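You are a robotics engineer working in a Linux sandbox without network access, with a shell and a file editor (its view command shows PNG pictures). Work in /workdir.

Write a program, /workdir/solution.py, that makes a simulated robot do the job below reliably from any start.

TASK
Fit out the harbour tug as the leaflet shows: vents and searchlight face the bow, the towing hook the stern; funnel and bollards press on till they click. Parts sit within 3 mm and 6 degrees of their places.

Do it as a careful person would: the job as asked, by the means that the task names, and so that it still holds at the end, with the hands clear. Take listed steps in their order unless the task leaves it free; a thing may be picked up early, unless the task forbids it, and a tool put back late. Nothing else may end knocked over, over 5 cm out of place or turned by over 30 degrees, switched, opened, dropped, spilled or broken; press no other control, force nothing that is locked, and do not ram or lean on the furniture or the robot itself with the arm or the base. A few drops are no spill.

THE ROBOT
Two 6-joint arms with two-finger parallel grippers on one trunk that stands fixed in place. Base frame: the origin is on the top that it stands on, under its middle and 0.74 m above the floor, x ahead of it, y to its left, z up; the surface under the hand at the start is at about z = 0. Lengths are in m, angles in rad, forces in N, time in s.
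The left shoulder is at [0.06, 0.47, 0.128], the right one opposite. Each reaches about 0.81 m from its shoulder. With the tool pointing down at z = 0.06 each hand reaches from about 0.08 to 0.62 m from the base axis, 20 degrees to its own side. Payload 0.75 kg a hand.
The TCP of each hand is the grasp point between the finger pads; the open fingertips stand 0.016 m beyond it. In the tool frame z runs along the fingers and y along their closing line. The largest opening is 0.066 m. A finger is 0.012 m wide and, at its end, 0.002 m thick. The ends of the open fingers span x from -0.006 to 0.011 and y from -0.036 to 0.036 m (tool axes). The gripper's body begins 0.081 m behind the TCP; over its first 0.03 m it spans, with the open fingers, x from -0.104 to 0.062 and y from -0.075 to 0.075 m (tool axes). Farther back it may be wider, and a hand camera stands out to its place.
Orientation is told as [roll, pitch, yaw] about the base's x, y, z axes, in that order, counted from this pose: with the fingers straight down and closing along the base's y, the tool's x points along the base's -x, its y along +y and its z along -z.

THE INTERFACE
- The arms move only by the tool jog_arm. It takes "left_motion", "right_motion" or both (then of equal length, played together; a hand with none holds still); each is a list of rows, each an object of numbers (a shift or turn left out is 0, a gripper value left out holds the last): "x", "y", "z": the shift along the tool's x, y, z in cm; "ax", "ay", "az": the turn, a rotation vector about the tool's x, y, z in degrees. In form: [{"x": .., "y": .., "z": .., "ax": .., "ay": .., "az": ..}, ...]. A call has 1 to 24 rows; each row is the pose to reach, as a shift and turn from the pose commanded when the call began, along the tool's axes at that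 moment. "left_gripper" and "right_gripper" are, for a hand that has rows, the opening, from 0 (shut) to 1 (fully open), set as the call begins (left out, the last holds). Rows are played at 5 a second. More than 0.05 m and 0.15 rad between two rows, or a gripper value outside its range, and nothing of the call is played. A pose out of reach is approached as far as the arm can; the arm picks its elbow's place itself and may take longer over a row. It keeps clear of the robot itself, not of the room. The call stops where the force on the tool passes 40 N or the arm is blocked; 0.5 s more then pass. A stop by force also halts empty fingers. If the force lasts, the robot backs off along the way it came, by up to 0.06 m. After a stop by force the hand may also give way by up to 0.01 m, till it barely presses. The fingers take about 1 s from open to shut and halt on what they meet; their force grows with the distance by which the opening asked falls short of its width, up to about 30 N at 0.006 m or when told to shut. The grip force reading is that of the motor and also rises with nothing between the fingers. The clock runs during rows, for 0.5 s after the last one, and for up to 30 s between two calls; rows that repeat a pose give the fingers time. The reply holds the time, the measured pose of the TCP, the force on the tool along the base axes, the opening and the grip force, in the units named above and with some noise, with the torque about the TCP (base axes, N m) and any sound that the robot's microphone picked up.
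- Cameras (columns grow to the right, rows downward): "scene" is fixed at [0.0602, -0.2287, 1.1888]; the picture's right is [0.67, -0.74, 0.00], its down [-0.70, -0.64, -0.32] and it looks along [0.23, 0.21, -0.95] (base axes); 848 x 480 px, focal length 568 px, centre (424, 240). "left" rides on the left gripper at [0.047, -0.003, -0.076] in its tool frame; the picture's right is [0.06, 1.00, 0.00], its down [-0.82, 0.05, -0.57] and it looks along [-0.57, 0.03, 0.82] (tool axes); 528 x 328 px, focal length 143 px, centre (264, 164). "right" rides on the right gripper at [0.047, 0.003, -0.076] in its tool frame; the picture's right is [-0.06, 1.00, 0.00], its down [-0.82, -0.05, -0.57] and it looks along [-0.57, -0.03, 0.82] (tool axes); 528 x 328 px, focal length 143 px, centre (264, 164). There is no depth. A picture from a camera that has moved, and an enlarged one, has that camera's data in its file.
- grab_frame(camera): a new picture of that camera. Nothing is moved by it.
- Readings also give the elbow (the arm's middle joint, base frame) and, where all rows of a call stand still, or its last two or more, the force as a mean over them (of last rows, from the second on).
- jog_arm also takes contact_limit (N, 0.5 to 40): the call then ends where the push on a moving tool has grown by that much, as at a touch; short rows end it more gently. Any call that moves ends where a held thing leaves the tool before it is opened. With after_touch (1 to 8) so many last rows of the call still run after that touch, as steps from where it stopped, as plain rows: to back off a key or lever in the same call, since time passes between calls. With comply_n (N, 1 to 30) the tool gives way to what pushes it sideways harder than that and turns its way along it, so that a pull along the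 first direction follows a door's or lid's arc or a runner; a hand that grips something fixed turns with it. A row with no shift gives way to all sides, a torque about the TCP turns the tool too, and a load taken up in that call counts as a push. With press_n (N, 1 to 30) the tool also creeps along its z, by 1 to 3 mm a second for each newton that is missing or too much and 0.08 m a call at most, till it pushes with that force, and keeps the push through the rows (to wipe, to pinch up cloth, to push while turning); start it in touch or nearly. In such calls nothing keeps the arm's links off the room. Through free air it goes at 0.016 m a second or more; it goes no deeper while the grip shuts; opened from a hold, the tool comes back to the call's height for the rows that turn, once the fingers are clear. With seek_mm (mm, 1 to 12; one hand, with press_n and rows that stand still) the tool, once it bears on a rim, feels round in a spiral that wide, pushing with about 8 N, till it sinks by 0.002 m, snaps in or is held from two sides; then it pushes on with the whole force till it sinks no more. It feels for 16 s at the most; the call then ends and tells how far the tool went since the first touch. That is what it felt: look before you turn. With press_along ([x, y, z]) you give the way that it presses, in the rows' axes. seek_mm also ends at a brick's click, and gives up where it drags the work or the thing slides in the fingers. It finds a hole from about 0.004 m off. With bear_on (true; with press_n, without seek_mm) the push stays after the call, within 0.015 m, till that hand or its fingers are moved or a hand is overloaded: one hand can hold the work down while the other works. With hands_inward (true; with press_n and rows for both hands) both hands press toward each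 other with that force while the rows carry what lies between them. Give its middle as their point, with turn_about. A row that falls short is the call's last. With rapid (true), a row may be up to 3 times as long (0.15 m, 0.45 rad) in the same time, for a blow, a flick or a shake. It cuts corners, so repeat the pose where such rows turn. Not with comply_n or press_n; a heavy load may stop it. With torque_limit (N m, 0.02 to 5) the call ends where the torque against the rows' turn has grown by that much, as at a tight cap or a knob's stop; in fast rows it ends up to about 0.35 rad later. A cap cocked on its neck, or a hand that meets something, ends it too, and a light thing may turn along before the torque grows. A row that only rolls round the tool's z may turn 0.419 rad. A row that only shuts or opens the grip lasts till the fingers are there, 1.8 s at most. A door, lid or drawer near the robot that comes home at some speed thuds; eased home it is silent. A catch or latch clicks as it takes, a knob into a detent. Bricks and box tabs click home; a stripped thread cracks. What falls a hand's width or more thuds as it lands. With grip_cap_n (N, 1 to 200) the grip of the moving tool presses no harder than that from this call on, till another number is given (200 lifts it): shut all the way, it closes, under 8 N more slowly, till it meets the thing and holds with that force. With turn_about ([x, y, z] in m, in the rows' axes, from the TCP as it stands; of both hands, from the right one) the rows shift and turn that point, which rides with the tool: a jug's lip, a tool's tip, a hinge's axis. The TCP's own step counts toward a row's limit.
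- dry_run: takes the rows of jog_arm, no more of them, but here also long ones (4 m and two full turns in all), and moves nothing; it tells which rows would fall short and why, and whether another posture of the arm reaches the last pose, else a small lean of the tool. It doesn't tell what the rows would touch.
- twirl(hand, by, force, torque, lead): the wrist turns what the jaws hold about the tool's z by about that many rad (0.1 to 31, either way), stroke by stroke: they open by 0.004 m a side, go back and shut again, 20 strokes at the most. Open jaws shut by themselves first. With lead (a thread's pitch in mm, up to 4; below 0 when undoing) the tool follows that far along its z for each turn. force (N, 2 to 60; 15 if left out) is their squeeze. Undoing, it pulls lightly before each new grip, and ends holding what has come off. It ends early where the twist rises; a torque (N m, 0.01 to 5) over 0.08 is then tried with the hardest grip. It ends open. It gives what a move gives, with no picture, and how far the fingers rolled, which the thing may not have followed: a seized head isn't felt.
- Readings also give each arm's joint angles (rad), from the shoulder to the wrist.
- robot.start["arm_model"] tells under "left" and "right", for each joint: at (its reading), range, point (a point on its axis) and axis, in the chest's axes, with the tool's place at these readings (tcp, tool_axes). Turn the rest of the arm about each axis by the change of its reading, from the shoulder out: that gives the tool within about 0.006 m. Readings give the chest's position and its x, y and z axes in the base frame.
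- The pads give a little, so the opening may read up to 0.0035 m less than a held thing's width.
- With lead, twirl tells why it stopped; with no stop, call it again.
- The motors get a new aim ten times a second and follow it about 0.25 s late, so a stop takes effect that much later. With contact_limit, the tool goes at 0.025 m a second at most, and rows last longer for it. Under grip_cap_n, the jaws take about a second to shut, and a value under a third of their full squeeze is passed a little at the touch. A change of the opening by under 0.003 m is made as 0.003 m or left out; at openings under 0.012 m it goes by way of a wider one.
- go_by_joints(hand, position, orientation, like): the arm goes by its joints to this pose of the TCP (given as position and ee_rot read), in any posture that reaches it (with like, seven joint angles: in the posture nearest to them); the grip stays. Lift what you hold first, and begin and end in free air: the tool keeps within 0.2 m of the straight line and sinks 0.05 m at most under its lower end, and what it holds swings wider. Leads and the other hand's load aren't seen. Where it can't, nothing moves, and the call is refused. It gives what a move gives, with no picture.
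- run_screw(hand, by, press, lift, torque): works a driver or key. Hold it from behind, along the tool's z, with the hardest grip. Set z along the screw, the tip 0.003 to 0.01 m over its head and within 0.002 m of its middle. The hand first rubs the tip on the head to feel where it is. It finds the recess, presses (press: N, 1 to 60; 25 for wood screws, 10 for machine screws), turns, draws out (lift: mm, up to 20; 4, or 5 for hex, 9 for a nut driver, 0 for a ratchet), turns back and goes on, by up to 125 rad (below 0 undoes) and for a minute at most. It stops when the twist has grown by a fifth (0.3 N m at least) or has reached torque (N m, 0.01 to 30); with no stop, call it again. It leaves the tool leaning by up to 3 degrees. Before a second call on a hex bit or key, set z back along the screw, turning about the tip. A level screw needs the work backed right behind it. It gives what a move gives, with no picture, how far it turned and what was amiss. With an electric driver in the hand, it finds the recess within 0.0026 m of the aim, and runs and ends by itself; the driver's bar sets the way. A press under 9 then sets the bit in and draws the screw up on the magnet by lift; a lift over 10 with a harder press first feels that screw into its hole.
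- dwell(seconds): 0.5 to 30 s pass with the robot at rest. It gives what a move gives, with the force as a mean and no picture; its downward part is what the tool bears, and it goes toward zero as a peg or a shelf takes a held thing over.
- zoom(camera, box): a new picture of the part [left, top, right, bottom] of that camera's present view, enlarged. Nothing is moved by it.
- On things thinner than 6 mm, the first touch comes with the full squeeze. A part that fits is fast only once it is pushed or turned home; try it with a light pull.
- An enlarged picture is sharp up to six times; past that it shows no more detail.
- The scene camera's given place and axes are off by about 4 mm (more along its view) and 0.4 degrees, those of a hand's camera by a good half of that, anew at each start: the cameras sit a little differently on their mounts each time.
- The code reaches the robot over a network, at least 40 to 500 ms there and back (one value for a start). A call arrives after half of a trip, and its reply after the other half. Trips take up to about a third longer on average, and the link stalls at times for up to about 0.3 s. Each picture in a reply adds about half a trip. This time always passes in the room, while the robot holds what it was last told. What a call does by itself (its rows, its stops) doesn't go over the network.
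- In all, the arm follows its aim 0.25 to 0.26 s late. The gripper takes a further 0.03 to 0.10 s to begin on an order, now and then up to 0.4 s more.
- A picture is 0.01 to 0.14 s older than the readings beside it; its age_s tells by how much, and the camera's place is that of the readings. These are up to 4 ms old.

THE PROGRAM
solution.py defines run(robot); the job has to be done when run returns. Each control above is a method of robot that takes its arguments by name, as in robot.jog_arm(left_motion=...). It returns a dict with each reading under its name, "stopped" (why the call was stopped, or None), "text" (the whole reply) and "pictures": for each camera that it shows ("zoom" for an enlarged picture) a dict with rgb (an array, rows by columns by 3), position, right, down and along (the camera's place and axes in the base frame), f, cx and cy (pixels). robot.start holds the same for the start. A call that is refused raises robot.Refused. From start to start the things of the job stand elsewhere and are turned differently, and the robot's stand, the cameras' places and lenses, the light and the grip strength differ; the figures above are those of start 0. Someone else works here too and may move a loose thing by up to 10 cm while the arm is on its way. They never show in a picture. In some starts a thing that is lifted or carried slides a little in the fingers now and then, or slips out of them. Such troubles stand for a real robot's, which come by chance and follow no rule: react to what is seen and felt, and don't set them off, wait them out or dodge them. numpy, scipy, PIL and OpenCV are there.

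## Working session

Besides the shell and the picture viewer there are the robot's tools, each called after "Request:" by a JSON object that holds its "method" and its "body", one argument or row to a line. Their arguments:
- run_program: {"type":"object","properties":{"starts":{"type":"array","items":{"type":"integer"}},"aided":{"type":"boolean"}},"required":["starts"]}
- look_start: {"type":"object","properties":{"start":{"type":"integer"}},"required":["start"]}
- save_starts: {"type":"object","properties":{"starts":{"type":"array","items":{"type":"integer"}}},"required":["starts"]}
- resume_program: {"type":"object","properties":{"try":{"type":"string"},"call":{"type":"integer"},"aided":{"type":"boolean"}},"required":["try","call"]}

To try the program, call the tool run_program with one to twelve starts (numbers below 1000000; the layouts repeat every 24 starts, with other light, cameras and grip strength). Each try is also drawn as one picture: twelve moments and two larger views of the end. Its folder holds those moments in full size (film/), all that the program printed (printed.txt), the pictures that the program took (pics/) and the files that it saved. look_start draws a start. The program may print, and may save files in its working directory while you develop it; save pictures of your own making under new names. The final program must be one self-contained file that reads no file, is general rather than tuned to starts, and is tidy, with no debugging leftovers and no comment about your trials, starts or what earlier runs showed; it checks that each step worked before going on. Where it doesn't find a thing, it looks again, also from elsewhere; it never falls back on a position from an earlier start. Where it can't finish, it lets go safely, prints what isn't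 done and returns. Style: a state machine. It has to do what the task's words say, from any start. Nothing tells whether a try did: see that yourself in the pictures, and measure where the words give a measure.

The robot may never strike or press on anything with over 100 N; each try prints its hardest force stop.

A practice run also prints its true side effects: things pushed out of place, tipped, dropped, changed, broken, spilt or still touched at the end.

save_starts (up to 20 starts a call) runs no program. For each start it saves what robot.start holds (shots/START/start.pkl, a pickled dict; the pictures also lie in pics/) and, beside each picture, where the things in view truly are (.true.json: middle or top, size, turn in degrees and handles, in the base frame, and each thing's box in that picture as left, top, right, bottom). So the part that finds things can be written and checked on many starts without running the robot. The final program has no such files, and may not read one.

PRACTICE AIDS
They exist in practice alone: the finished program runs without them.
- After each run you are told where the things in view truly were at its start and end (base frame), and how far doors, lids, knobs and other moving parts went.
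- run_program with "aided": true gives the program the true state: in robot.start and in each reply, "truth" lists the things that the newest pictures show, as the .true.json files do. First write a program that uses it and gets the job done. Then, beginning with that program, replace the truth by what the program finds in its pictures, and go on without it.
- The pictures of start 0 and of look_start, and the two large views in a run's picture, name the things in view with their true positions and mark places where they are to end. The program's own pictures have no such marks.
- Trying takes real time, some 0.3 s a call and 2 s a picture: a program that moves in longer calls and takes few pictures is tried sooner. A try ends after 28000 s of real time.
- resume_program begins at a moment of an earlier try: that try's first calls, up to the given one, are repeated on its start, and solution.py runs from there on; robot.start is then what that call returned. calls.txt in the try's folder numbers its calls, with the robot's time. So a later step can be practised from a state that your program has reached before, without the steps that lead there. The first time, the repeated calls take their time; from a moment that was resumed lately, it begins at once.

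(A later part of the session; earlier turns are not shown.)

```bash
cd /workdir && cat src/k_hand.py src/d_with_kit.py
```

```text
# ---------------------------------------------------------------- handling a part

GENTLE_GRIP = 7


def in_tool(grip, shift, turn):
    """The covariance of a held part's pose from deviations (mm, degrees) along and about the axes at the pads."""
    carry = adjoint(inverse(grip) @ PAD)
    return carry @ spread(shift, turn) @ carry.T


def go(arm, target, pace=0.02, **options):
    stopped = arm.slide(target, pace, **options)
    if stopped:
        raise Trouble(stopped)


def ease_to(arm, target, within, tries):
    """Takes the tool straight to a pose, and corrects what it misses by along the base's axes."""
    for _ in range(tries):
        go(arm, target, 0.012)
        if (np.abs(arm.pose()[:3, 3] - target[:3, 3]) < np.array(within) * MM).all():
            break


def go_above(site, access, shift, opening=None):
    travel(site, access.arm, access.arm.chain.solve(shifted(access.tool, shift))[0], opening)


def back_off(site, arm):
    """Takes a hand that was stopped into free air by the roomiest way."""
    here, room, choices = arm.pose(), Room(site.solids()), []
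    arm.adrift = False
    for way in (UP, unit(UP - here[:3, 2]), -here[:3, 2]):
        if arm.straight(here, shifted(here, 0.05 * way)) is not None:
            tools = frames(here[:3, 3] + np.outer([0.01, 0.02, 0.035, 0.05], way), here[:3, :3])
            choices.append((room.for_hand(tools, arm.opening()).sum(), way))
    if choices and here[2, 3] < 0.28:
        arm.slide(shifted(here, 0.05 * max(choices, key=lambda choice: choice[0])[1]))
    arm.take_up()
    if arm.aim_guessed:
        park(site, arm)


def holds(arm, width):
    return abs(arm.opening() - width + 0.5 * MM) < max(4 * MM, 0.12 * width) and arm.opening() > 2.5 * MM


def is_empty(arm, width):
    return arm.opening() < max(min(width - 6 * MM, 0.5 * width), 2.5 * MM)


def grasp(access, thing, width):
    """Closes the fingers on a part; tells whether they hold it."""
    arm = access.arm
    if abs(arm.opening() - access.opening) > 1.5 * MM:
        arm.set_fingers(access.opening)
    go(arm, shifted(access.tool, 0.012 * unit(access.empty)))
    go(arm, access.tool, 0.012)
    short = arm.pose()[:3, 3] - access.tool[:3, 3]
    if short @ unit(access.empty) > 7 * MM:
        return False
    if (np.abs(short) > [1.5 * MM, 1.5 * MM, 1.2 * MM]).any():
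        ease_to(arm, access.tool, (1.5, 1.5, 1.2), 2)
    for _ in range(2):
        if apply(arm.pose(), hand_at(access.opening))[:, 2].min() < 5 * MM and arm.pushes_down() > 8:
            go(arm, shifted(arm.pose(), 1.5 * MM * UP))
    missed = to_twist(inverse(access.tool @ PAD) @ arm.pose() @ PAD) * [1, 0, 1, 0, 1, 0]
    arm.set_fingers(0.0, GENTLE_GRIP)
    arm.set_fingers(0.0)
    thing.grip = PAD @ inverse(from_twist(missed)) @ inverse(PAD) @ access.grip
    return holds(arm, width)


def study_grip(site, arm):
    """Finds in a picture how the part sits in the fingers; gives the fit, or None if it can't be made out."""
    thing = arm.load
    shot = site.rig.shoot(arm.side, apply(arm.pose() @ thing.grip, thing.model.box), 0.012)
    search, T, best = Search(site, shot, [thing]), shot.tool() @ thing.grip, None
    for margin, *doubt in ((0.0, (0.7, 0.4, 0.7), (1, 1.5, 1)), (0.04, (3, 0.6, 3), (2, 9, 2)), (0.1, (5, 1, 5), (6, 20, 6))):
        if not best or best.support < 0.55 or margin < 0.1:
            fit = search.judge(thing.kind, locate(thing.model, search.view, T, in_tool(thing.grip, *doubt), 3.0, 3000))
            fit.traced -= 50 * gap(T, fit.pose)[1]
            best = fit if not best or fit.support > best.support + margin and fit.traced > best.traced else best
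    if best.support < 0.42:
        return None
    thing.grip = inverse(shot.tool()) @ best.pose
    return best


def study_ground(site, arm, slot):
    """Where pictures show a slot to be, by the hull and by the part that bears the slot."""
    hull = site.learn_from_hull(site.rig.zoom(arm.side, np.array([264, 110]), 0.67))
    seen = np.eye(4) if hull is None else hull @ inverse(site.hull())
    if slot.bearer:
        bearer = slot.bearer.thing
        search, T = Search(site, site.rig.shoot(arm.side, bearer.corners(), 0.008), [bearer]), seen @ bearer.pose
        doubt = level_doubt(T, 1.3, 0.4, 0.3, 1) + search.shot.wobble(T)
        fit = search.judge(bearer.kind, locate(bearer.model, search.view, T, doubt, 3.0, 1500))
        if fit.support > 0.55 and fit.shown > 0.25 and gap(T, fit.pose)[0] < (1 + 6 * fit.shown) * MM:
            return fit.pose @ slot.place
        if fit.support < 0.4 < fit.shown:
            site.doubt_fitted()
    return seen @ site.place_of(slot)


def bear_down(arm, target, force, pace=0.01, rest=0):
    """Lowers the tool toward a pose and pushes down with a force; tells how far above the pose it stays."""
    path = arm.straight(arm.pose(), target)
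    if path is None:
        raise Trouble("the way leaves the arm's reach")
    stopped = arm.follow(np.r_[path, path[-1:]], pace, push=-force * UP, rest=rest)
    if stopped:
        raise Trouble(stopped)
    return arm.pose()[2, 3] - target[2, 3]


def press_home(arm, slot, most):
    """Pushes straight down, harder each time, till a click is heard or the force reads as high as it may."""
    here, force = arm.pose(), 9
    while force < 34 and not slot.clicked and arm.pushes_down() < most:
        bear_down(arm, frame([*here[:2, 3], arm.pose()[2, 3] - 0.5 * MM], here[:3, :3]), force, 0.012, 2)
        force += 4 if arm.pushes_down() < 27 else 2


def rise_over(seat, pose, model):
    """How far the highest corner of a part's underside stands above its seat."""
    return apply(inverse(seat) @ pose, model.box[::2])[:, 2].max()


class Hunch:
    """Where, beside the place that the pictures gave, a seat may truly lie."""

    STEP, CATCH = 0.25 * MM, 1.1 * MM

    def __init__(self):
        self.offsets = np.stack(np.meshgrid(*[np.arange(-20, 21) * self.STEP] * 2, [0.0], indexing="ij"), -1)[:, :, 0]
        squares = (self.offsets ** 2).sum(-1)
        self.odds = np.exp(-0.5 * squares / (0.8 * MM) ** 2) + 0.04 * np.exp(-0.5 * squares / (2 * MM) ** 2)

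    def best(self):
        return self.offsets.reshape(-1, 3)[cv2.GaussianBlur(self.odds, (0, 0), 0.7 * self.CATCH / self.STEP).argmax()]

    def rule_out(self, offset):
        self.odds *= 1 - 0.85 / (1 + (np.linalg.norm((self.offsets - offset)[..., :2], axis=-1) / self.CATCH) ** 6)


def try_seat(site, arm, slot, seat, hunch, force):
    """Lowers the held part once where its seat most likely is; tells whether it went all the way down."""
    thing, entry = arm.load, arm.load.kind.entry
    tool = shifted(seat, hunch.best()) @ inverse(thing.grip)
    ease_to(arm, shifted(tool, (entry + 3.5 * MM) * UP), (0.6, 0.6, 1.5), 3)
    left = bear_down(arm, shifted(tool, max(0.3 * entry, entry - 6 * MM) * UP), 2.5)
    offset, sank = (arm.pose() @ thing.grip - seat)[:3, 3], left < min(0.7 * entry, 6 * MM) - 2.6 * MM
    if sank:
        here = arm.pose()
        bear_down(arm, frame([*here[:2, 3], tool[2, 3]], here[:3, :3]), force)
        study_grip(site, arm)
        if slot.clicked or rise_over(seat, arm.pose() @ thing.grip, thing.model) < min(0.45 * entry, 3.5 * MM):
            return True
    hunch.rule_out(offset)
    here = arm.pose()
    go(arm, shifted(here, (entry + 4 * MM - apply(inverse(seat) @ here @ thing.grip, thing.model.box)[:, 2].min()) * UP))
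    return False


def misplacement(kind, seat, pose):
    """The shift and the angle by which a part is off its seat, allowing for its equal turns."""
    low = np.minimum(kind.model.centre, [np.inf, np.inf, 0.02])
    shift = apply(pose, low) - apply(seat, low)
    if kind.turns == ROUND:
        return shift, np.arccos(min(seat[:3, 2] @ pose[:3, 2], 1))
    return shift, min(gap(seat @ equal, pose)[1] for equal in kind.equals)


def study_seated(site, shot, thing, seat):
    """Fits a part at its seat and about it; gives the better fit, and whether that has the part in its place."""
    search, kind, best = Search(site, shot, [thing]), thing.kind, None
    for rise, doubt in ((0.0, (0.5, 0.3, 0.5, 2.0)), (0.4 * kind.entry, (1.5, 0.4 * kind.entry / MM, 4.0, 4.0))):
        pose = shifted(seat, rise * UP)
        fit = search.judge(kind, locate(kind.model, search.view, pose, level_doubt(pose, *doubt) + shot.wobble(pose), 3.0, 2500))
        if not best or fit.support > best.support + (0.13 if best.support > 0.6 else 0.04) and fit.traced > best.traced:
            best = fit
    search.vote(thing, seat, level_doubt(seat, 1, 0.5, 1, 2))
    shift, turn = misplacement(kind, seat, best.pose)
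    sight = unit(apply(seat, kind.model.centre) - shot.pose()[:3, 3])
    across, along = np.linalg.norm(np.cross(shift, sight)), abs(shift @ sight)
    near = across < np.clip(0.3 * kind.entry, 1.7 * MM, 2.4 * MM) and along < 3.5 * MM and turn < 5 * DEG
    return best, best.support > 0.5 and near and thing.votes.argmax() == 0


def on_its_stud(kind, seat, pose):
    """Whether a part has entered its seat, so that a push can take it home."""
    shift, turn = misplacement(kind, seat, pose)
    return np.linalg.norm(shift[:2]) < 3 * MM and shift[2] < kind.entry - MM and turn < 12 * DEG


def seen_aslant(site, arm, thing):
    """Whether a hand's camera has a clear, slanting view of a part from where it is."""
    camera = Camera({**site.rig.wide[arm.side], "rgb": np.empty(site.rig.shapes[arm.side][::-1])}, site.rig.eye(arm.side),
                    site.solids([thing]) + [(solid, arm.pose()) for solid in finger_solids(arm.opening())])
    sight = thing.middle() - camera.pose[:3, 3]
    return (np.linalg.norm(sight) < 0.25 and unit(sight)[2] > -0.85 and unit(sight) @ camera.pose[:3, 2] > 0.75
            and camera.sees(thing.skin()).mean() > 0.7)

# ---------------------------------------------------------------- the parts' kinds and places

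# Each colour as the logarithms of red and of blue over green and of its brightness, all against the table's grey.
COLOURS = {"black": (0.03, -0.02, -1.15), "blue": (-0.4, 0.47, -0.36), "brass": (0.3, -0.7, -0.55),
           "brown": (0.45, -0.3, -0.7), "cream": (0.02, -0.11, 0.36), "fir": (-0.39, -0.31, -0.88),
           "green": (-0.5, -0.56, -0.58), "lead": (0.0, 0.02, -0.4), "maroon": (0.6, -0.1, -1.2),
           "ochre": (0.26, -0.51, -0.12), "pale": (0.01, -0.01, 0.16), "pine": (0.19, -0.35, -0.02),
           "red": (1.05, -0.08, -0.68), "rope": (0.1, -0.21, 0.02), "rust": (0.7, -0.44, -0.7),
           "steel": (0.03, -0.03, -0.29), "white": (0.01, -0.03, 0.33), "wood": (0.32, -0.38, -0.22),
           "yellow": (0.14, -1.05, -0.04)}
ROUND = 24
FINGERTIP, PAD_MIDDLE = 16.3, 3.4
# The cost of a pinch that is good enough to fetch a part out of a corner, but not to fit it.
MAKESHIFT = 5.0
# The cost of a grasp in which the hand's camera sees a part end on, if its top then hides its foot.
END_ON, LENS_TO_PADS = 3.0, unit([-0.44, 0.0, 0.9])


def pinch(axis, width, places, cost=0.0, depth=4.0):
    """Places where the fingers can close along an axis, reaching past each by depth."""
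    return [(np.array(place, float), np.eye(3)[axis] if np.isscalar(axis) else axis, width, cost, depth) for place in places]


def faces(length, width, heights, cost=0.0, x=0.0):
    """Pinches on the four sides of a block, at their middles and towards their ends."""
    pinches = []
    for axis, across, along in ((1, width, length), (0, length, width)):
        steps = [0.0] if along < 30 else np.linspace(7 - along / 2, along / 2 - 7, 3 if along < 60 else 5)
        for step in steps if across < 60 else ():
            pinches += pinch(axis, across, [[x + step * axis, step * (1 - axis), z] for z in heights], cost + abs(step) / 20)
    return pinches


def shaft(diameter, heights, cost=0.0, depth=4.0, x=0.0):
    """Pinches all round an upright cylinder."""
    return [one for a in np.arange(ROUND // 2) * 2 * np.pi / ROUND
            for one in pinch(rot_z(a)[:, 0], diameter, [[x, 0, z] for z in heights], cost, depth)]


class Kind:
    """One kind of part: turns counts its equal turns about z, and it sinks by entry (mm) into its seat."""

    def __init__(self, name, model, turns, pinches, entry=8.0, clicks=False, overhangs=False):
        self.name, self.model, self.turns, self.entry, self.clicks = name, model, turns, entry * MM, clicks
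        self.equals = frames(np.zeros(3), spin(2, np.arange(turns) * 2 * np.pi / turns))
        self.facings = frames(np.zeros(3), spin(2, np.arange(max(4 // turns, 1)) * np.pi / 2))
        grasps, widths, costs = [], [], []
        for place, axis, width, cost, depth in pinches:
            for side in (axis, -axis):
                ahead = -UP if abs(side[2]) < 0.5 else np.eye(3)[0]
                axes = np.c_[np.cross(side, ahead), side, ahead] @ spin(1, np.arange(48) * np.pi / 24)
                grasps.append(frames((place - axes @ [PAD_MIDDLE, 0, FINGERTIP - depth]) * MM, axes))
                widths.append(np.full(48, width * MM))
                costs.append(np.full(48, cost))
        self.grasps, self.widths, self.costs = map(np.concatenate, (grasps, widths, costs))
        self.costs += END_ON * overhangs * (np.abs(self.grasps[:, 2, :3] @ LENS_TO_PADS) > 0.92)
        self.slender = model.size[2] > 2.5 * model.size[:2].max()
        self.crown = model.points[np.linalg.norm(model.points[:, :2], axis=1) < 3.5 * MM, 2].max() * UP
        self.families = self.find_families()
        self.rests = self.find_rests()
        self.usual = [rest for rest in self.rests if abs(rest[2, 2] - (not clicks)) < 0.1][:1]

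    def find_families(self):
        """Numbers the grasps so that those which differ by an equal turn have the same number."""
        keys = [(grasps[:, :3] * [1, 1, 1, 50]).reshape(-1, 12) for grasps in (self.grasps, self.equals[-1] @ self.grasps)]
        distance, after = cKDTree(keys[0]).query(keys[1])
        families = np.arange(len(self.grasps))
        after = np.where(distance < 1e-3, after, families)
        for _ in range(self.turns):
            families = np.minimum(families, families[after])
        return families

    def find_rests(self):
        """The poses in which the part can lie on a level, with its middle over the origin, the steadiest first."""
        points = np.concatenate([s.corners + s.radius * np.sign(s.corners - s.corners.mean(0)) for s in self.model.solids])
        points = points - self.model.points.mean(0)
        ups = -ConvexHull(points).equations[:, :3]
        found = []
        for up in ups[np.unique(ups.round(3), axis=0, return_index=True)[1]]:
            R = Rotation.align_vectors([UP], [up])[0].as_matrix()
            laid = points @ R.T
            foot = cv2.convexHull(np.float32(laid[laid[:, 2] < laid[:, 2].min() + 0.05 * MM, :2] / MM))
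            found.append((cv2.pointPolygonTest(foot, (0, 0), True) * MM / -laid[:, 2].min(), R))
        rests = []
        for steadiness, R in sorted(found, key=lambda entry: -entry[0]):
            if steadiness > 0.08 and all((self.equals[:, :3, :3] @ R[2] @ rest[2, :3]).max() < 0.95 for rest in rests):
                lowest = min((s.corners @ R[2]).min() - s.radius for s in self.model.solids)
                rests.append(frame([*-(R @ self.model.centre)[:2], -lowest], R))
        return rests


class Slot:
    """A part's place (mm) on the hull, or on the part in another slot, and the leaflet's step that fills it."""

    def __init__(self, step, kind, place, bearer=None):
        self.step, self.kind, self.place, self.bearer = step, kind, frame(np.array(place) * MM), bearer
        self.clear()

    def clear(self):
        self.thing, self.clicked, self.reviewed, self.presses = None, False, False, 0

    def wants_click(self):
        return self.kind.clicks and not self.clicked


def kit_slots():
    """The leaflet's steps; every part's x is to point to the bow."""
    motor = Kind("drive motor", drive_motor(), 2, pinch(1, 21, [[x, 0, 17.4] for x in (0, -9, 9)], depth=3.5)
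                 + pinch(0, 30, [[0, 0, 19]], 1.0), entry=4)
    ballast = Kind("ballast weight", ballast_weight(), 2, faces(34, 26, (12, 16)) + pinch(2, 22, [[0, 0, 11]], 1.0), entry=4)
    battery = Kind("battery pack", battery_pack(), 2, faces(35, 19, (13, 18)) + pinch(2, 25.5, [[0, 0, 13]], 1.0), entry=4)
    receiver = Kind("radio receiver", radio_receiver(), 2, faces(28, 22, (11, 15)) + pinch(2, 22, [[0, 0, 11]], 1.0), entry=4)
    casing = Kind("engine casing", engine_casing(), 1, faces(92, 58, (24, 29)) + shaft(14, [41], 4.0, 3.5, 20)
                  + pinch(2, 36, [[x, 0, 18] for x in (0, 38, -38)], 3.0), entry=14)
    house = Kind("deckhouse", deckhouse(), 1, faces(92, 58, (26, 34)) + faces(24, 28, [46], 3.0, 16)
                 + pinch(2, 42, [[x, y, 21] for x in (-8, 38) for y in (-20, 20)], 3.0), entry=14)
    bitt = Kind("bollard", bollard(), ROUND, shaft(12, [10], depth=3.0) + pinch(2, 22, [[0, 0, 11]], 1.0, 3.0), clicks=True)
    winch = Kind("anchor winch", anchor_winch(), 2, pinch(1, 28, [[0, 0, 19.5]]) + faces(22, 32, [6.5], 0.8))
    boat = Kind("lifeboat", lifeboat(), 2, pinch(1, 25.3, [[0, 0, 20.5]], depth=7.0) + pinch(0, 36, [[0, 0, 5.5]], 2.0)
                + pinch(2, 26, [[0, 0, 13]], 3.0) + pinch(0, 56, [[0, 0, 22]], MAKESHIFT))
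    post = Kind("towing post", towing_post(), 1, pinch(1, 14, [[0, 0, z] for z in (13, 20)]) + pinch(0, 14, [[0, 0, 8]], 1.0)
                + pinch(2, 28, [[0, 0, 14]], 3.0))
    vent = Kind("cowl vent", cowl_vent(), 1, faces(13, 13, [7.5]) + shaft(9.4, [19], 1.0))
    stack = Kind("funnel", funnel(), ROUND, shaft(32, [34, 46], depth=6.0), entry=10, clicks=True)
    bridge = Kind("wheelhouse", wheelhouse(), 2, faces(44, 46, (17, 25)) + faces(24, 28, [37.5], 4.0))
    roof = Kind("wheelhouse roof", wheelhouse_roof(), 2, faces(50, 54, [6]) + faces(6, 6, [16], 4.0)
                + pinch(2, 11, [[x, y, 5.5] for x, y in ((18, 0), (-18, 0), (0, 20), (0, -20))], 3.0), entry=5)
    lamp = Kind("searchlight", searchlight(), 1, pinch(1, 15, [[0, 0, 19.5]]) + pinch(0, 15.7, [[0, 0, 19.5]], 0.3)
                + faces(13, 13, [7], 0.3), overhangs=True)
    pole = Kind("mast", mast(), 2, shaft(6.8, [56]) + shaft(6.5, [70], 0.3) + faces(18, 18, [9]), overhangs=True)
    bays = ((motor, -71.5), (ballast, -29.5), (battery, 29.5), (receiver, 71.5))
    slots = [Slot(2, kind, [x, 0, BAY_FLOOR]) for kind, x in bays]
    aft, fore = Slot(3, casing, [-50.5, 0, BAY_FLOOR]), Slot(3, house, [50.5, 0, BAY_FLOOR])
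    slots += [aft, fore] + [Slot(4, bitt, [x, side * y, DECK]) for x, y in ((-157, 37), (130, 40)) for side in (1, -1)]
    slots += [Slot(5, kind, [x, 0, DECK]) for kind, x in ((winch, 163), (boat, -167), (post, -111))]
    slots += [Slot(6, vent, [-24, y, 36], aft) for y in (18, -18)] + [Slot(6, stack, [20, 0, 36], aft)]
    cabin = Slot(7, bridge, [16, 0, 42], fore)
    top = Slot(8, roof, [0, 0, 34], cabin)
    return slots + [cabin, top, Slot(9, lamp, [0, 0, 11], top), Slot(9, pole, [118, 0, DECK])]
```

```bash
cd /workdir && cat dev/p3.py dev/h1.py dev/j4.py dev/mk.sh dev/rE.py dev/log.py dev/lg.sh
```

```text
# mast plan in all layouts
from h1 import *
def one(i):
    site=first(i).site; arms=list(site.rig.arms.values())
    for slot in site.slots[:-1]:
        c=site.loose(slot.kind)
        site.fit_into(slot,c[0] if c else Thing(slot.kind,np.eye(4),None))
    t=time.time(); kind=site.slots[-1].kind; m,c,s=plan(site,kind)
    if not m: return f'{i} none'
    g=m.take.grip; eye=apply(inverse(g),np.array([.047,0,-.076])); ang=np.arccos(unit(eye-apply(inverse(g),PAD[:3,3])*[0,0,1])[2])/DEG
    return f"{i} c{c:.1f} {m.arm.side[0]} {'seat' if m.target.seated else 'stage'} z{apply(inverse(g),PAD[:3,3])[2]*1e3:.0f} ang{ang:.0f} lean{np.arccos(np.clip(-g[2,2],-1,1))/DEG*np.sign(g[0,2]):.0f} o{(m.take.opening-m.width)*1e3:.0f} yard{abs(g[1,1]):.2f} {time.time()-t:.0f}s"
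if __name__=='__main__':
    print([k.name for k in KINDS if k.slender])
    for o in Pool(2).map(one,range(24)): print(o)
# hard parts in all layouts
from pv2 import *
from multiprocessing import Pool
def first(i):
    run=f'025_start{24+i}' if i<12 else f'026_start{i}'
    return load_ck(None,sorted(glob.glob(f'/workdir/runs/{run}/ck/*_choose.pkl'))[0])[0]
def one(i):
    site=first(i).site; arms=list(site.rig.arms.values()); out=[]
    for t in site.loose():
        if t.kind.name and Cover(site.solids(site.things)).distance(t.skin(),.08).min()>.05 and min(np.linalg.norm((t.middle()-a.chain.base[:3,3])[:2]) for a in arms)<.6: continue
        room=Room(site.solids(site.things)); c=least_cost(arms,source_of(arms,room,t))
        if c>4:
            st=source_of(arms,room,t); w=workable(arms,st,1); d=''
            if w: a=st.family_access(w[0][1],w[0][2]); d=f"{w[0][1].side[0]} w{t.kind.widths[w[0][2]]*1e3:.0f} lean{np.arccos(-a.tool[2,2])/DEG:.0f} sk{gap(a.tool@a.grip,t.pose)[1]/DEG:.0f}"
            loc=apply(inverse(site.hull()),t.middle())*1e3
            out.append(f"{i} {t.kind.name} c{c:.1f} {d} at {(t.middle()[:2]*1e3).round()} hull {loc[:2].round()}")
    return out
if __name__=='__main__':
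    for o in Pool(6).map(one,range(24)):
        for l in o: print(l)
from plan_view import *
def acc(m,a): return f"{np.arccos(-a.tool[2,2])/DEG:.0f}d o{(a.opening-m.width)*1000:.0f} c{a.cost:.1f}{' side' if len(a.loaded)>1 else ''}"
def tell(m): 
    sk=gap(m.take.tool@m.take.grip,m.thing.pose)[1]/DEG
    return f"{m.thing.kind.name.split()[-1]} {m.arm.side[0]} w{m.width*1000:.0f} [{acc(m,m.take)}{f' skew{sk:.0f}' if sk>1 else ''}|{acc(m,m.leave)}] {'seat' if m.target.seated else 'stage'+str(m.target.pose[:2,3].round(2))}"
def simulate(site,verbose=False):
    vetted=set()
    for n in range(50):
        step=min((s.step for s in site.slots if not s.thing),default=None)
        if step is None: return True
        move=None; t=time.time(); why=''
        if step>2:
            for th in site.loose():
                if th not in vetted:
                    move=forestall(site,th)
                    if move: why='FORESTALL '+th.kind.name; break
                    vetted.add(th)
        if not move:
            best=(np.inf,None,None)
            for slot in [s for s in site.slots if s.step==step and not s.thing]:
                for th in site.loose(slot.kind):
                    if best[0]>3+3*slot.kind.clicks:
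                        m,c=plan(site,th,slot); best=min(best,(c,m,slot),key=lambda e:e[0])
            c,move,slot=best
            if c>7:
                for th in [th for th in site.loose() if site.slots_for(th.kind)[0].step==step]:
                    m=make_room(site,th)
                    if m: move=m; why='ROOM '+th.kind.name; break
        if not move: print('  STUCK',step,[(th.kind.name,th.middle().round(3)) for th in site.loose() if site.slots_for(th.kind)[0].step==step]); return False
        if verbose or why or move.take.cost>3.5 or move.leave.cost>3.5 or time.time()-t>8: print('  ',why,tell(move),f'{time.time()-t:.0f}s')
        elif not move.target.seated: print('    +',move.thing.kind.name)
        th=move.thing; th.pose=move.target.pose
        if move.target.seated: th.slot=slot; slot.thing=th
if __name__=='__main__':
    for i in map(int,sys.argv[1:]):
        site=first(i).site; t0=time.time(); print(i); simulate(site,os.environ.get('V')); print('  ',round(time.time()-t0),'s',flush=True)
#!/bin/bash
# usage: mk.sh script.py  -> solution.py = src + script
cd /workdir; cat src/[a-y]_*.py "$@" > solution.py
def run(robot):
    job=begin(robot); state=getattr(job,G['first']); n=0
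    try:
        while state and n<700 and not os.path.exists('/workdir/dev/STOP'):
            n+=1
            try: state=step(job,state)
            except Trouble as t: event('TROUBLE',G['state'],job.thing.kind.name if job.thing else '',t); state=job.recover
    except Exception: log(traceback.format_exc()); print(traceback.format_exc()[-300:])
    finish(job)


# ---- development logging
import pickle,os,time,traceback
exec(open('/workdir/dev/ck.py').read())
np.set_printoptions(precision=1,suppress=True,linewidth=200)
LOGF=open('log.txt','w'); T0=time.time(); G={}; MOVES=[]; EVENTS=[]
def log(*a): print(f"{G['rig'].reading['time'] if 'rig' in G else 0:6.1f}",*a,file=LOGF,flush=True)
def event(*a): EVENTS.append(f"{G['rig'].reading['time']:.0f}s "+' '.join(map(str,a))); log('EVENT',*a)
def tw(A,B): return to_twist(inverse(A)@B)*np.r_[[1e3]*3,[1/DEG]*3]
def btw(A,B): return np.r_[(B[:3,3]-A[:3,3])*1e3,Rotation.from_matrix(B[:3,:3]@A[:3,:3].T).as_rotvec()/DEG]
def wrapf(name,after,holder=None):
    f=getattr(holder,name) if holder else globals()[name]
    def g(*a,**k):
        r=f(*a,**k); after(r,*a,**k); return r
    setattr(holder,name,g) if holder else globals().__setitem__(name,g)
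def _shot(r,s,rig,camera,picture):
    G['n']=n=s.n=G.get('n',0)+1; site=G['site']; job=G['job']
    os.makedirs('d',exist_ok=True); d=dict(picture); d['rgb']=cv2.imencode('.jpg',picture['rgb'],[cv2.IMWRITE_JPEG_QUALITY,97])[1]
    d.update(cam=camera,est=s.pose(),tool=s.tool() if s.arm else None,opening=s.opening if s.arm else None,hull=site.hull() if site.hull_start is not None else None,leaflet=site.leaflet,
      arms=[(a.side,p) for a,p in s.postures.items()],doubt0=s.reach(np.eye(4))@rig.errors.cov@s.reach(np.eye(4)).T,state=G.get('state'),slot=site.slots.index(job.slot) if job.slot else None,seat=job.seat,
      things=[(t.kind.name,t.pose,t.cov,site.slots.index(t.slot) if t.slot else None,t.grip if t.holder else None,t is job.thing) for t in site.things])
    pickle.dump(d,open(f"d/{n:03d}_{G.get('state')}.pkl",'wb'))
wrapf('__init__',_shot,Shot)
def _call(r,s,control,**k):
    G['calls']=G.get('calls',0)+1
    if r.get('stopped'): log('   STOP',control,r['stopped'])
    for l in r.get('text','').split('\n'):
        if l.startswith('heard') or l and not l.startswith(('time','left','right','chest','stop')) and control not in('zoom','grab_frame'):
            log('   TEXT',l)
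            if 'thud' in l: event('thud in',G.get('state'),G['job'].thing.kind.name if G['job'].thing else '')
wrapf('call',_call,Rig)
_follow=Arm.follow
def follow(s,path,pace=.04,push=None,*a,**k):
    q0,a0=s.told_joints(),s.motors.solve(s.aim)[0]; r=_follow(s,path,pace,push,*a,**k); P=np.atleast_2d(path)
    MOVES.append(dict(side=s.side,t=s.rig.reading['time'],q0=q0,a0=a0,path=P-s.rig.errors.of_joints(s,P),q=s.told_joints(),aim=s.motors.solve(s.aim)[0],push=push,pace=pace,stopped=r,state=G.get('state'),load=bool(s.load),force=s.rig.reading[s.side+'_force']))
    if G.get('state') in VERBOSE: log('      move',btw(s.chain.pose(P[-1]),s.pose()),f"push {-push[2]:.0f}" if push is not None else '',s.rig.reading[s.side+'_force'] if push is not None else '')
    return r
Arm.follow=follow; VERBOSE=('pick','insert','set_down','press','shove')
def fs(f): return 'None' if f is None else f'sup{f.support:.2f} n{f.count} tint{f.tinted:.2f} sh{f.shown:.2f} s{f.score:.0f}'
def _confirm(f,s,kind,T,cov):
    if G.get('voting'): return
    if G.get('state') in ('verify','align','press') or G.get('state')=='approach' and T is G['job'].thing.pose: log(f'   #{s.shot.n} confirm',kind.name,fs(f),btw(T,f.pose))
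wrapf('confirm',_confirm,Search)
_vote=Search.vote
def vote(s,thing,T,cov):
    G['voting']=1; _vote(s,thing,T,cov); G['voting']=0
    if thing.votes.argmax(): event(f'   #{s.shot.n} FACING',thing.kind.name,(thing.votes-thing.votes[0]).round())
Search.vote=vote
_sg=study_grip
def study_grip(site,arm):
    g=arm.load.grip; f=_sg(site,arm); log(f"   #{G['n']} grip",fs(f),tw(PAD,arm.load.grip@inverse(g)@PAD),'w',round(arm.opening()*1e3,1))
    if f is None: event('grip not seen',arm.load.kind.name,G['n'])
    return f
_lh=Site.learn_from_hull
def lh(s,shot):
    A=inverse(shot.pose())@s.hull(); r=_lh(s,shot)
    if r is None: log(f'   #{shot.n} hull not fitted')
    elif shot.arm:
        p=frame(shot.tool()[:3,3]); log(f'   #{shot.n} hull surprise',btw(p,r@inverse(shot.pose()@A)@p),'rest',btw(p,r@inverse(s.hull())@p))
    return r
Site.learn_from_hull=lh
wrapf('grasp',lambda r,access,thing,width:(log if r else event)('   grasp',r,thing.kind.name,f'w {access.arm.opening()*1e3:.1f} of {width*1e3:.1f}'))
wrapf('bear_down',lambda r,arm,target,force,*a,**k:log(f'   bear {force} left {r*1e3:.1f}',*(['at',btw(G['job'].seat,arm.pose()@arm.load.grip)] if arm.load else [])))
wrapf('add',lambda r,s,t:log(f"   #{G['n']} found",t.kind.name,(t.middle()*1e3).round(),f'up{t.pose[2,2]:.1f} sh{t.shown:.2f}',t.sure),Site)
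wrapf('try_seat',lambda r,site,arm,slot,seat,hunch,force:log('   TRY',arm.load.kind.name,r,G['job'].pecks,btw(seat,arm.pose()@arm.load.grip),f'rise {rise_over(seat,arm.pose()@arm.load.grip,arm.load.model)*1e3:.1f} lean {np.arccos(min(-arm.pose()[2,2],1))/DEG:.0f}'))
wrapf('press_home',lambda r,arm,slot,most:(log if slot.clicked else event)('   click',slot.clicked,slot.kind.name,f'F {arm.pushes_down():.0f}'))
wrapf('hear',lambda r,s,snapped:(log if snapped else event)('   HEAR',snapped,G.get('state')),Job)
wrapf('study_ground',lambda r,site,arm,slot:log('   ground',btw(site.place_of(slot),r)))
wrapf('study_seated',lambda r,site,shot,thing,seat:(log if r[1] else event)(f'   #{shot.n} seated',r[1],thing.kind.name,fs(r[0]),btw(seat,r[0].pose),'v',(thing.votes-thing.votes[0]).round()[1:]))
def acc(m,a): return f"{np.arccos(min(-a.tool[2,2],1))/DEG:.0f}d o{(a.opening-m.width)*1000:.0f} c{a.cost:.1f}{' side' if len(a.loaded)>1 else ''}" if a else '-'
def step(job,state):
    G['state']=state.__name__; m=job.move
    if state.__name__ in CHECK: save_ck(job,state.__name__,f"ck/{G.get('calls',0):04d}_{state.__name__}.pkl")
    log(state.__name__,f"@{G.get('calls',0)}",*([job.thing.kind.name,m.arm.side,f"w{m.width*1e3:.0f} [{acc(m,m.take)} sk{gap(m.take.tool@m.take.grip,m.thing.pose)[1]/DEG:.0f}|{acc(m,m.leave)}]",'seat' if m.target and m.target.seated else 'stage',(job.thing.middle()*1e3).round()] if state.__name__=='approach' else []))
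    if state.__name__ in ('look_about','give_up','shove','mend','feel','find_dropped'): event(state.__name__,job.thing.kind.name if job.thing else '')
    return state()
def finish(job):
    pickle.dump(MOVES,open('moves.pkl','wb')); open('events.txt','w').write('\n'.join(EVENTS)+'\n'); print('fitted',sum(bool(s.thing) for s in job.site.slots),'time',job.rig.reading['time'],'real',round(time.time()-T0),'cpu',round(time.process_time()))
def begin(robot):
    if robot.start['time']>0.5:
        job,G['first'],G['calls']=load_ck(robot,open('/workdir/dev/resume.txt').read().strip())
    else:
        job=Job(robot); G['first']='wake'; os.makedirs('ck',exist_ok=True); pickle.dump(dict(robot.start),open('ck/start.pkl','wb'))
    G.update(job=job,rig=job.rig,site=job.site); return job
CHECK=('choose','align','survey','recover','look_about','verify','search_deck')
#!/bin/bash
# lg.sh RUN_startK from to : compact log between two times
awk -v a=$2 -v b=$3 '$1+0>=a && $1+0<=b' runs/$1/log.txt | grep -v -E "${4:-      move| found |hull surprise| inspect @|(carry|align|insert|verify|choose|pick) @}" | cut -c1-${W:-150}
```

```bash
cd /workdir && cat src/g_site.py; (time python3 dev/p3.py) 2>&1 | tail -30
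```

```text
# ---------------------------------------------------------------- what stands where


def hand_points():
    """Points on the hand with shut fingers, the room that each needs, and the finger (+1, -1) that it rides on."""
    sets = [(np.r_[solid.skin(15 * MM)[0], solid.corners], 6 * MM, 0) for solid in HAND_BODY]
    for k, solid in enumerate(finger_solids(0.0)):
        pitch, room = ((3.2, 0.0), (6.0, 1.0), (11.0, 3.0))[k % 3]
        rim = np.linspace(solid.rings[0], np.roll(solid.rings[0], 1, 0), 4).reshape(-1, 3)
        sets.append((np.r_[solid.skin(pitch * MM)[0], rim], room * MM, 1 if k < 3 else -1))
    return [np.concatenate(column) for column in zip(*[
        (points, np.full(len(points), room), np.full(len(points), side)) for points, room, side in sets])]


HAND_POINTS, HAND_ROOM, HAND_SIDES = hand_points()
HAND_CORNERS = np.concatenate([solid.corners for solid in HAND_BODY[:3]])
HAND_MARKS = np.unique(cKDTree(HAND_POINTS).query(
    [share * corner + (1 - share) * other for solid in HAND_BODY[:3] + finger_solids(0.0)
     for corner, other in zip(*solid.rings) for share in (0, 0.5, 1)])[1])


def hand_at(opening):
    return HAND_POINTS + np.outer(HAND_SIDES * opening, [0, 0.5, 0])


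def arm_solids(arm, q, opening):
    places, axes, tool = arm.chain.links(q)
    placed = [(solid, tool) for solid in HAND_BODY + finger_solids(opening)]
    for start, end in (places[1:3], places[2:4]):
        along = unit(end - start)
        placed.append((LINK, frame(start, np.c_[np.cross(axes[1], along), axes[1], along])))
    return placed


def off_the_feet(points):
    """How far points are from the zones round the arms' feet into which the robot doesn't take its hands."""
    radial = np.hypot(points[:, 0] - 0.06, np.abs(points[:, 1]) - 0.47) - 0.105
    return np.hypot(np.maximum(radial, 0), np.maximum(points[:, 2] - 0.075, 0)) - 0.014


def carried(poses, points):
    """Points of a moving frame at each of its poses, in one list."""
    return (points @ np.swapaxes(poses[:, :3, :3], 1, 2) + poses[:, None, :3, 3]).reshape(-1, 3)


class Thing:
    """A part of the kit; its pose is in the base frame, and cov is the doubt about it in its own."""

    def __init__(self, kind, pose, cov):
        self.kind, self.model, self.pose, self.cov = kind, kind.model, pose, cov
        self.slot, self.holder, self.grip = None, None, None
        self.sure, self.shown, self.eyes = False, 1.0, []
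        self.moves, self.vetted = 0, False
        self.votes = np.zeros(len(kind.facings))

    def face_as_seen(self):
        """Turns the pose to the facing for which the pictures have given most votes."""
        best = self.votes.argmax()
        self.pose, self.votes = self.pose @ self.kind.facings[best], np.roll(self.votes, -best)

    def wants_a_look(self):
        return not self.sure and len(self.eyes) < 3

    def fallen(self):
        return abs(self.pose[2, 2] - self.kind.usual[0][2, 2]) > 0.2

    def aboard(self):
        return self.middle()[2] > self.model.size.max() / 2 + 0.02

    def middle(self):
        return apply(self.pose, self.model.centre)

    def corners(self):
        return apply(self.pose, self.model.box)

    def skin(self):
        return apply(self.pose, self.model.points[::5])


class Site:
    """All that is known to stand on the table."""

    def __init__(self, rig):
        self.rig, self.things, self.greys = rig, [], {}
        self.hull_start = self.leaflet = None
        self.standing, self.slots, self.unseen = standing_things(), kit_slots(), np.zeros((0, 3))

    def loose(self, kind=None):
        return [thing for thing in self.things if not thing.slot and not thing.holder and kind in (None, thing.kind)]

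    def slots_for(self, kind):
        return [slot for slot in self.slots if slot.kind is kind and not slot.thing]

    def wanted(self):
        """The kinds of part that are still to be fitted."""
        return list(dict.fromkeys(slot.kind for slot in self.slots if not slot.thing))

    def missing(self):
        return [kind for kind in self.wanted() if len(self.loose(kind)) < len(self.slots_for(kind))]

    def occupied(self, fit, but=()):
        """Whether a fitted part would stand inside something known."""
        model = fit.kind.model
        return (Cover(self.solids(but)).distance(apply(fit.pose, model.points - 2 * MM * model.normals), MM) < -MM).mean() > 0.2

    def add(self, thing):
        """Lists a part; if that makes too many, in place of one that was only glimpsed or is listed hard by."""
        stale = [old for old in self.loose(thing.kind) if old.shown < 0.6 or np.linalg.norm(old.middle() - thing.middle()) < 0.03]
        if stale and thing.kind not in self.missing():
            self.things.remove(min(stale, key=lambda old: old.shown))
        self.things.append(thing)

    def place_of(self, slot):
        bearer = slot.bearer
        ground = self.hull() if not bearer else bearer.thing.pose if bearer.thing else self.place_of(bearer)
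        return ground @ slot.place

    def fit_into(self, slot, thing):
        thing.slot, slot.thing, thing.holder, thing.eyes = slot, thing, None, []
        thing.pose, thing.cov = self.place_of(slot), level_doubt(self.place_of(slot), 0.45, 0.3, 0.3, 0.6)

    def hull(self):
        return self.hull_start @ from_twist(self.rig.errors.of("hull"))

    def solids(self, but=(), until=None):
        """Everything that stands about, except the things or models named, or will once a slot's turn has come."""
        placed = list(self.standing)
        for slot in self.slots[:self.slots.index(until) if until else 0]:
            if not slot.thing:
                placed += slot.kind.model.placed(self.place_of(slot))
        if self.hull_start is not None and HULL not in but:
            placed += HULL.placed(self.hull())
        if self.leaflet is not None and LEAFLET not in but:
            placed += LEAFLET.placed(self.leaflet)
        for thing in self.things:
            if thing not in but and not thing.holder:
                placed += thing.model.placed(thing.pose)
        return placed

    def blockers(self, shot, but=()):
        """What may block the sight in a picture, except the things or models named."""
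        blockers = self.solids(but)
        for arm, posture in shot.postures.items():
            blockers += arm_solids(arm, *posture)
        if shot.arm:
            tool, load = shot.tool(), shot.arm.load
            blockers += [(solid, tool) for solid in finger_solids(shot.opening)]
            if load and load not in but:
                blockers += load.model.placed(tool @ load.grip)
        return blockers

    def view(self, shot, but=()):
        return shot.view.put(shot.pose(), self.blockers(shot, but))

    def find_hull(self, shot):
        """Looks for the planked deck all over the table."""
        view = self.view(shot, [HULL])
        x, y = np.meshgrid(np.arange(0, 0.7, 0.004), np.arange(-0.5, 0.5, 0.004), indexing="ij")
        at = view.project(np.stack([x, y, np.full_like(x, DECK * MM)], -1)).astype(np.float32)
        plan = cv2.remap(view.image, at, None, cv2.INTER_LINEAR) + 1
        tint = np.log(plan / np.median(plan[plan.min(2) > 2], 0))
        warm = ((tint[..., 0] - tint[..., 2] > 0.35) & (tint[..., 0] > 0)).astype(np.uint8)
        _, labels, stats, _ = cv2.connectedComponentsWithStats(cv2.morphologyEx(warm, cv2.MORPH_OPEN, np.ones((3, 3))))
        fits = []
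        for label in np.argsort(-stats[1:, cv2.CC_STAT_AREA])[:3] + 1:
            patch = np.c_[x[labels == label], y[labels == label]]
            keel = np.linalg.eigh(np.cov(patch.T))[1][:, 1]
            fits += [locate(HULL, view, frame([*patch.mean(0), 0], rot_z(heading(way))),
                            spread([15, 15, 1], [0.1, 0.1, 4]), 3) for way in (keel, -keel)]
        best = max(fits, key=lambda fit: fit.support, default=None)
        if best and best.support > 0.55:
            self.hull_start = frame([*best.pose[:2, 3], 0], rot_z(heading(best.pose[:3, 0])))
            self.learn_from_hull(shot)
        return self.hull_start is not None

    def find_leaflet(self, shot):
        view = self.view(shot, [LEAFLET])
        fits = []
        for x in np.arange(0.45, 0.7, 0.06):
            for y in np.arange(-0.3, 0.31, 0.1):
                for yaw in (-0.2, 0.0, 0.2):
                    T = frame([x, y, 0], rot_z(yaw))
                    fits += guesses(LEAFLET, view, T, spread([15, 24, 0.1], [0.01, 0.01, 2.6]), 1500, 1)[0]
        fits = [locate(LEAFLET, view, T, spread([10, 10, 3], [0.3, 0.5, 1.5]), 3, 1500)
                for _, T in sorted(fits, key=lambda found: -found[0])[:8]]
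        best = max(fits, key=lambda fit: fit.support * min(fit.count, 150) ** 0.5, default=None)
        if best and best.support > 0.6:
            self.leaflet = frame([*best.pose[:2, 3], 0], rot_z(heading(best.pose[:3, 0])))

    def fitted(self):
        return [slot for slot in self.slots if slot.thing]

    def doubt_fitted(self):
        """Calls for another look at the fitted parts that stand free, since one may have been touched."""
        for slot in self.fitted():
            slot.reviewed &= slot.step < 3 or any(other.bearer is slot for other in self.fitted())

    def learn_from_hull(self, shot):
        """Corrects the estimate of the robot's errors by where a picture shows the hull, and gives that pose."""
        errors, T = self.rig.errors, self.hull()
        reach = shot.reach(T)
        reach[:, Errors.BLOCKS["hull"]] = np.eye(6)
        doubt = reach @ errors.cov @ reach.T + shot.wobble(T)
        fit = locate(HULL, self.view(shot, [HULL]), T, doubt)
        if fit.support > 0.55 and fit.count > 60:
            shown = inverse(shot.pose()) @ fit.pose
            errors.learn(reach, doubt, to_twist(inverse(T) @ fit.pose), fit.cov)
            for thing in self.things:
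                if thing.slot:
                    thing.pose = self.hull() @ inverse(T) @ thing.pose
            return shot.pose() @ shown
        return None

    def learn_from_fingers(self, shot):
        """Corrects the estimate of a camera's mount by where its picture shows the fingers."""
        errors, T = self.rig.errors, shot.tool()
        reach = np.zeros((6, len(errors.values)))
        reach[:, Errors.BLOCKS[shot.camera]][:, -6:] = -adjoint(shot.arm.lens())
        doubt = reach @ errors.cov @ reach.T + spread(0.3, 0.1)
        fit = locate(finger_model(shot.opening), shot.view.put(shot.pose()), T, doubt)
        if fit.support > 0.5:
            errors.learn(reach, doubt, to_twist(inverse(T) @ fit.pose), fit.cov)
        return fit


class Room:
    """Tells how much room an arm has among the things that stand about; a load is a model with its grip."""

    def __init__(self, solids):
        self.cover = Cover(solids)

    def for_points(self, points, most=0.02, floor=True):
        distance = self.cover.distance(points, most)
        return np.minimum(distance, points[:, 2] + 1.2 * MM) if floor else distance

    def for_hand(self, tools, opening, most=0.012, floor=True):
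        """The least room for the hand at each of the tool's poses."""
        points, shape = carried(tools, hand_at(opening)), (len(tools), len(HAND_ROOM))
        room = self.for_points(points, most + HAND_ROOM.max(), floor).reshape(shape) - HAND_ROOM
        return np.minimum(room, off_the_feet(points).reshape(shape)).min(1, initial=most)

    def roughly_for_hand(self, tools, openings):
        """The same from a few points on the hand only, with an opening for each pose."""
        points = carried(tools, HAND_POINTS[HAND_MARKS]).reshape(len(tools), len(HAND_MARKS), 3)
        points += np.outer(openings / 2, HAND_SIDES[HAND_MARKS])[..., None] * tools[:, None, :3, 1]
        points, shape = points.reshape(-1, 3), points.shape[:2]
        room = self.for_points(points, 0.012).reshape(shape) - HAND_ROOM[HAND_MARKS]
        return np.minimum(room, off_the_feet(points).reshape(shape)).min(1)

    def for_load(self, poses, model, most=0.012, floor=True):
        return self.for_points(carried(poses, model.points[::3]), most, floor).reshape(len(poses), -1).min(1)

    def for_links(self, arm, path, most=0.012):
        """The least room that the forearm and the upper arm have, and that they leave the hand, at each posture."""
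        places, _, tools = arm.chain.links(path)
        upper, fore = np.linspace(places[:, 1], places[:, 2], 11), np.linspace(places[:, 2], places[:, 3], 11)
        points = np.r_[upper[6:], fore]
        room = self.for_points(points.reshape(-1, 3), most + 0.04).reshape(len(points), -1).min(0) - 0.04
        hand = carried(tools, HAND_CORNERS).reshape(len(path), -1, 1, 3)
        for link, radius in ((upper, 0.045), (fore[:-1], 0.028)):
            room = np.minimum(room, np.linalg.norm(hand - link.swapaxes(0, 1)[:, None], axis=-1).min((1, 2)) - radius)
        return room

    def along(self, arm, path, opening, load=None, most=0.012):
        """The least room for the arm and its load at each posture."""
        tools = arm.chain.pose(path)
        room = np.minimum(self.for_hand(tools, opening, most), self.for_links(arm, path, most))
        return np.minimum(room, self.for_load(tools @ load[1], load[0], most)) if load else room


class Router:
    """Finds ways for an arm that keep the wanted room, or gain it on leaving the postures at their ends."""

    def __init__(self, room, arm, ends, opening, load, wanted):
        self.room, self.arm, self.ends, self.hand, self.wanted = room, arm, np.array(ends), (opening, load, wanted), wanted
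        self.rooms, self.places = room.along(arm, self.ends, *self.hand), arm.chain.pose(self.ends)[:, :3, 3]

    def leg(self, a, b):
        """Joint angles along the direct way between two postures, or None if it isn't free."""
        path = np.linspace(a, b, int(np.abs(b - a) @ [25, 25, 18, 9, 9, 5]) + 2)
        away = np.linalg.norm(self.arm.chain.pose(path)[:, None, :3, 3] - self.places, axis=2)
        needed = np.minimum((self.rooms + 10 * self.wanted * away).min(1), self.wanted) - 2 * MM
        return path if a is b or (self.room.along(self.arm, path, *self.hand) > needed).all() else None

    def ways_up(self, q, height):
        for drawn_in in (0.0, None, 0.7):
            path = self.leg(q, self.arm.chain.raised(q, height, drawn_in))
            if path is not None:
                yield path

    def route(self):
        """Joint angles of a way that arches over what lies between the two ends, or None."""
        start, end = self.ends
        if np.linalg.norm(self.places[0, :2] - self.places[1, :2]) < 0.08 and self.leg(start, end) is not None:
            return self.leg(start, end)[1:]
        for height in (0.13, 0.17, 0.21, 0.25, 0.3, 0.36):
            for up, down in itertools.product(self.ways_up(start, height), self.ways_up(end, height)):
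                across = self.leg(up[-1], down[-1])
                if across is not None:
                    return np.r_[up[1:], across[1:], down[-2::-1]]
        return None
['cowl vent', 'mast']
0 c5.4 l seat z70 ang64 lean-38 o14 yard0.26 4s
1 c0.7 r seat z56 ang34 lean-7 o14 yard0.00 1s
2 c0.7 r seat z56 ang34 lean-7 o14 yard0.00 1s
3 c0.7 r seat z56 ang34 lean-7 o14 yard0.00 1s
4 c0.6 r seat z56 ang26 lean0 o14 yard0.00 0s
5 c0.6 r seat z56 ang26 lean0 o14 yard0.00 0s
6 c0.6 r seat z56 ang26 lean0 o14 yard0.00 0s
7 c4.3 r seat z70 ang49 lean-22 o6 yard0.26 3s
8 c0.6 r seat z56 ang26 lean0 o14 yard0.00 0s
9 c0.6 r seat z56 ang26 lean0 o14 yard0.00 0s
10 c1.8 r seat z56 ang41 lean-15 o14 yard0.26 0s
11 c0.6 r seat z56 ang26 lean0 o14 yard0.00 0s
12 c0.6 r seat z56 ang26 lean0 o14 yard0.00 0s
13 c0.6 r seat z56 ang26 lean0 o14 yard0.00 0s
14 c0.6 r seat z56 ang26 lean0 o14 yard0.00 0s
15 c1.1 r seat z56 ang26 lean0 o14 yard0.00 1s
16 c0.6 r seat z56 ang26 lean0 o14 yard0.00 0s
17 c0.6 r seat z56 ang26 lean0 o14 yard0.00 0s
18 c0.7 r seat z56 ang34 lean-7 o14 yard0.00 1s
19 c0.6 r seat z56 ang26 lean0 o14 yard0.00 0s
20 c0.7 r seat z56 ang34 lean-7 o14 yard0.00 1s
21 c4.8 l stage z56 ang41 lean-15 o14 yard0.00 3s
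22 c0.6 r seat z56 ang26 lean0 o14 yard0.00 1s
23 c1.0 r seat z56 ang41 lean-15 o14 yard0.26 0s

real	0m14.076s
user	0m24.662s
sys	0m0.703s
```

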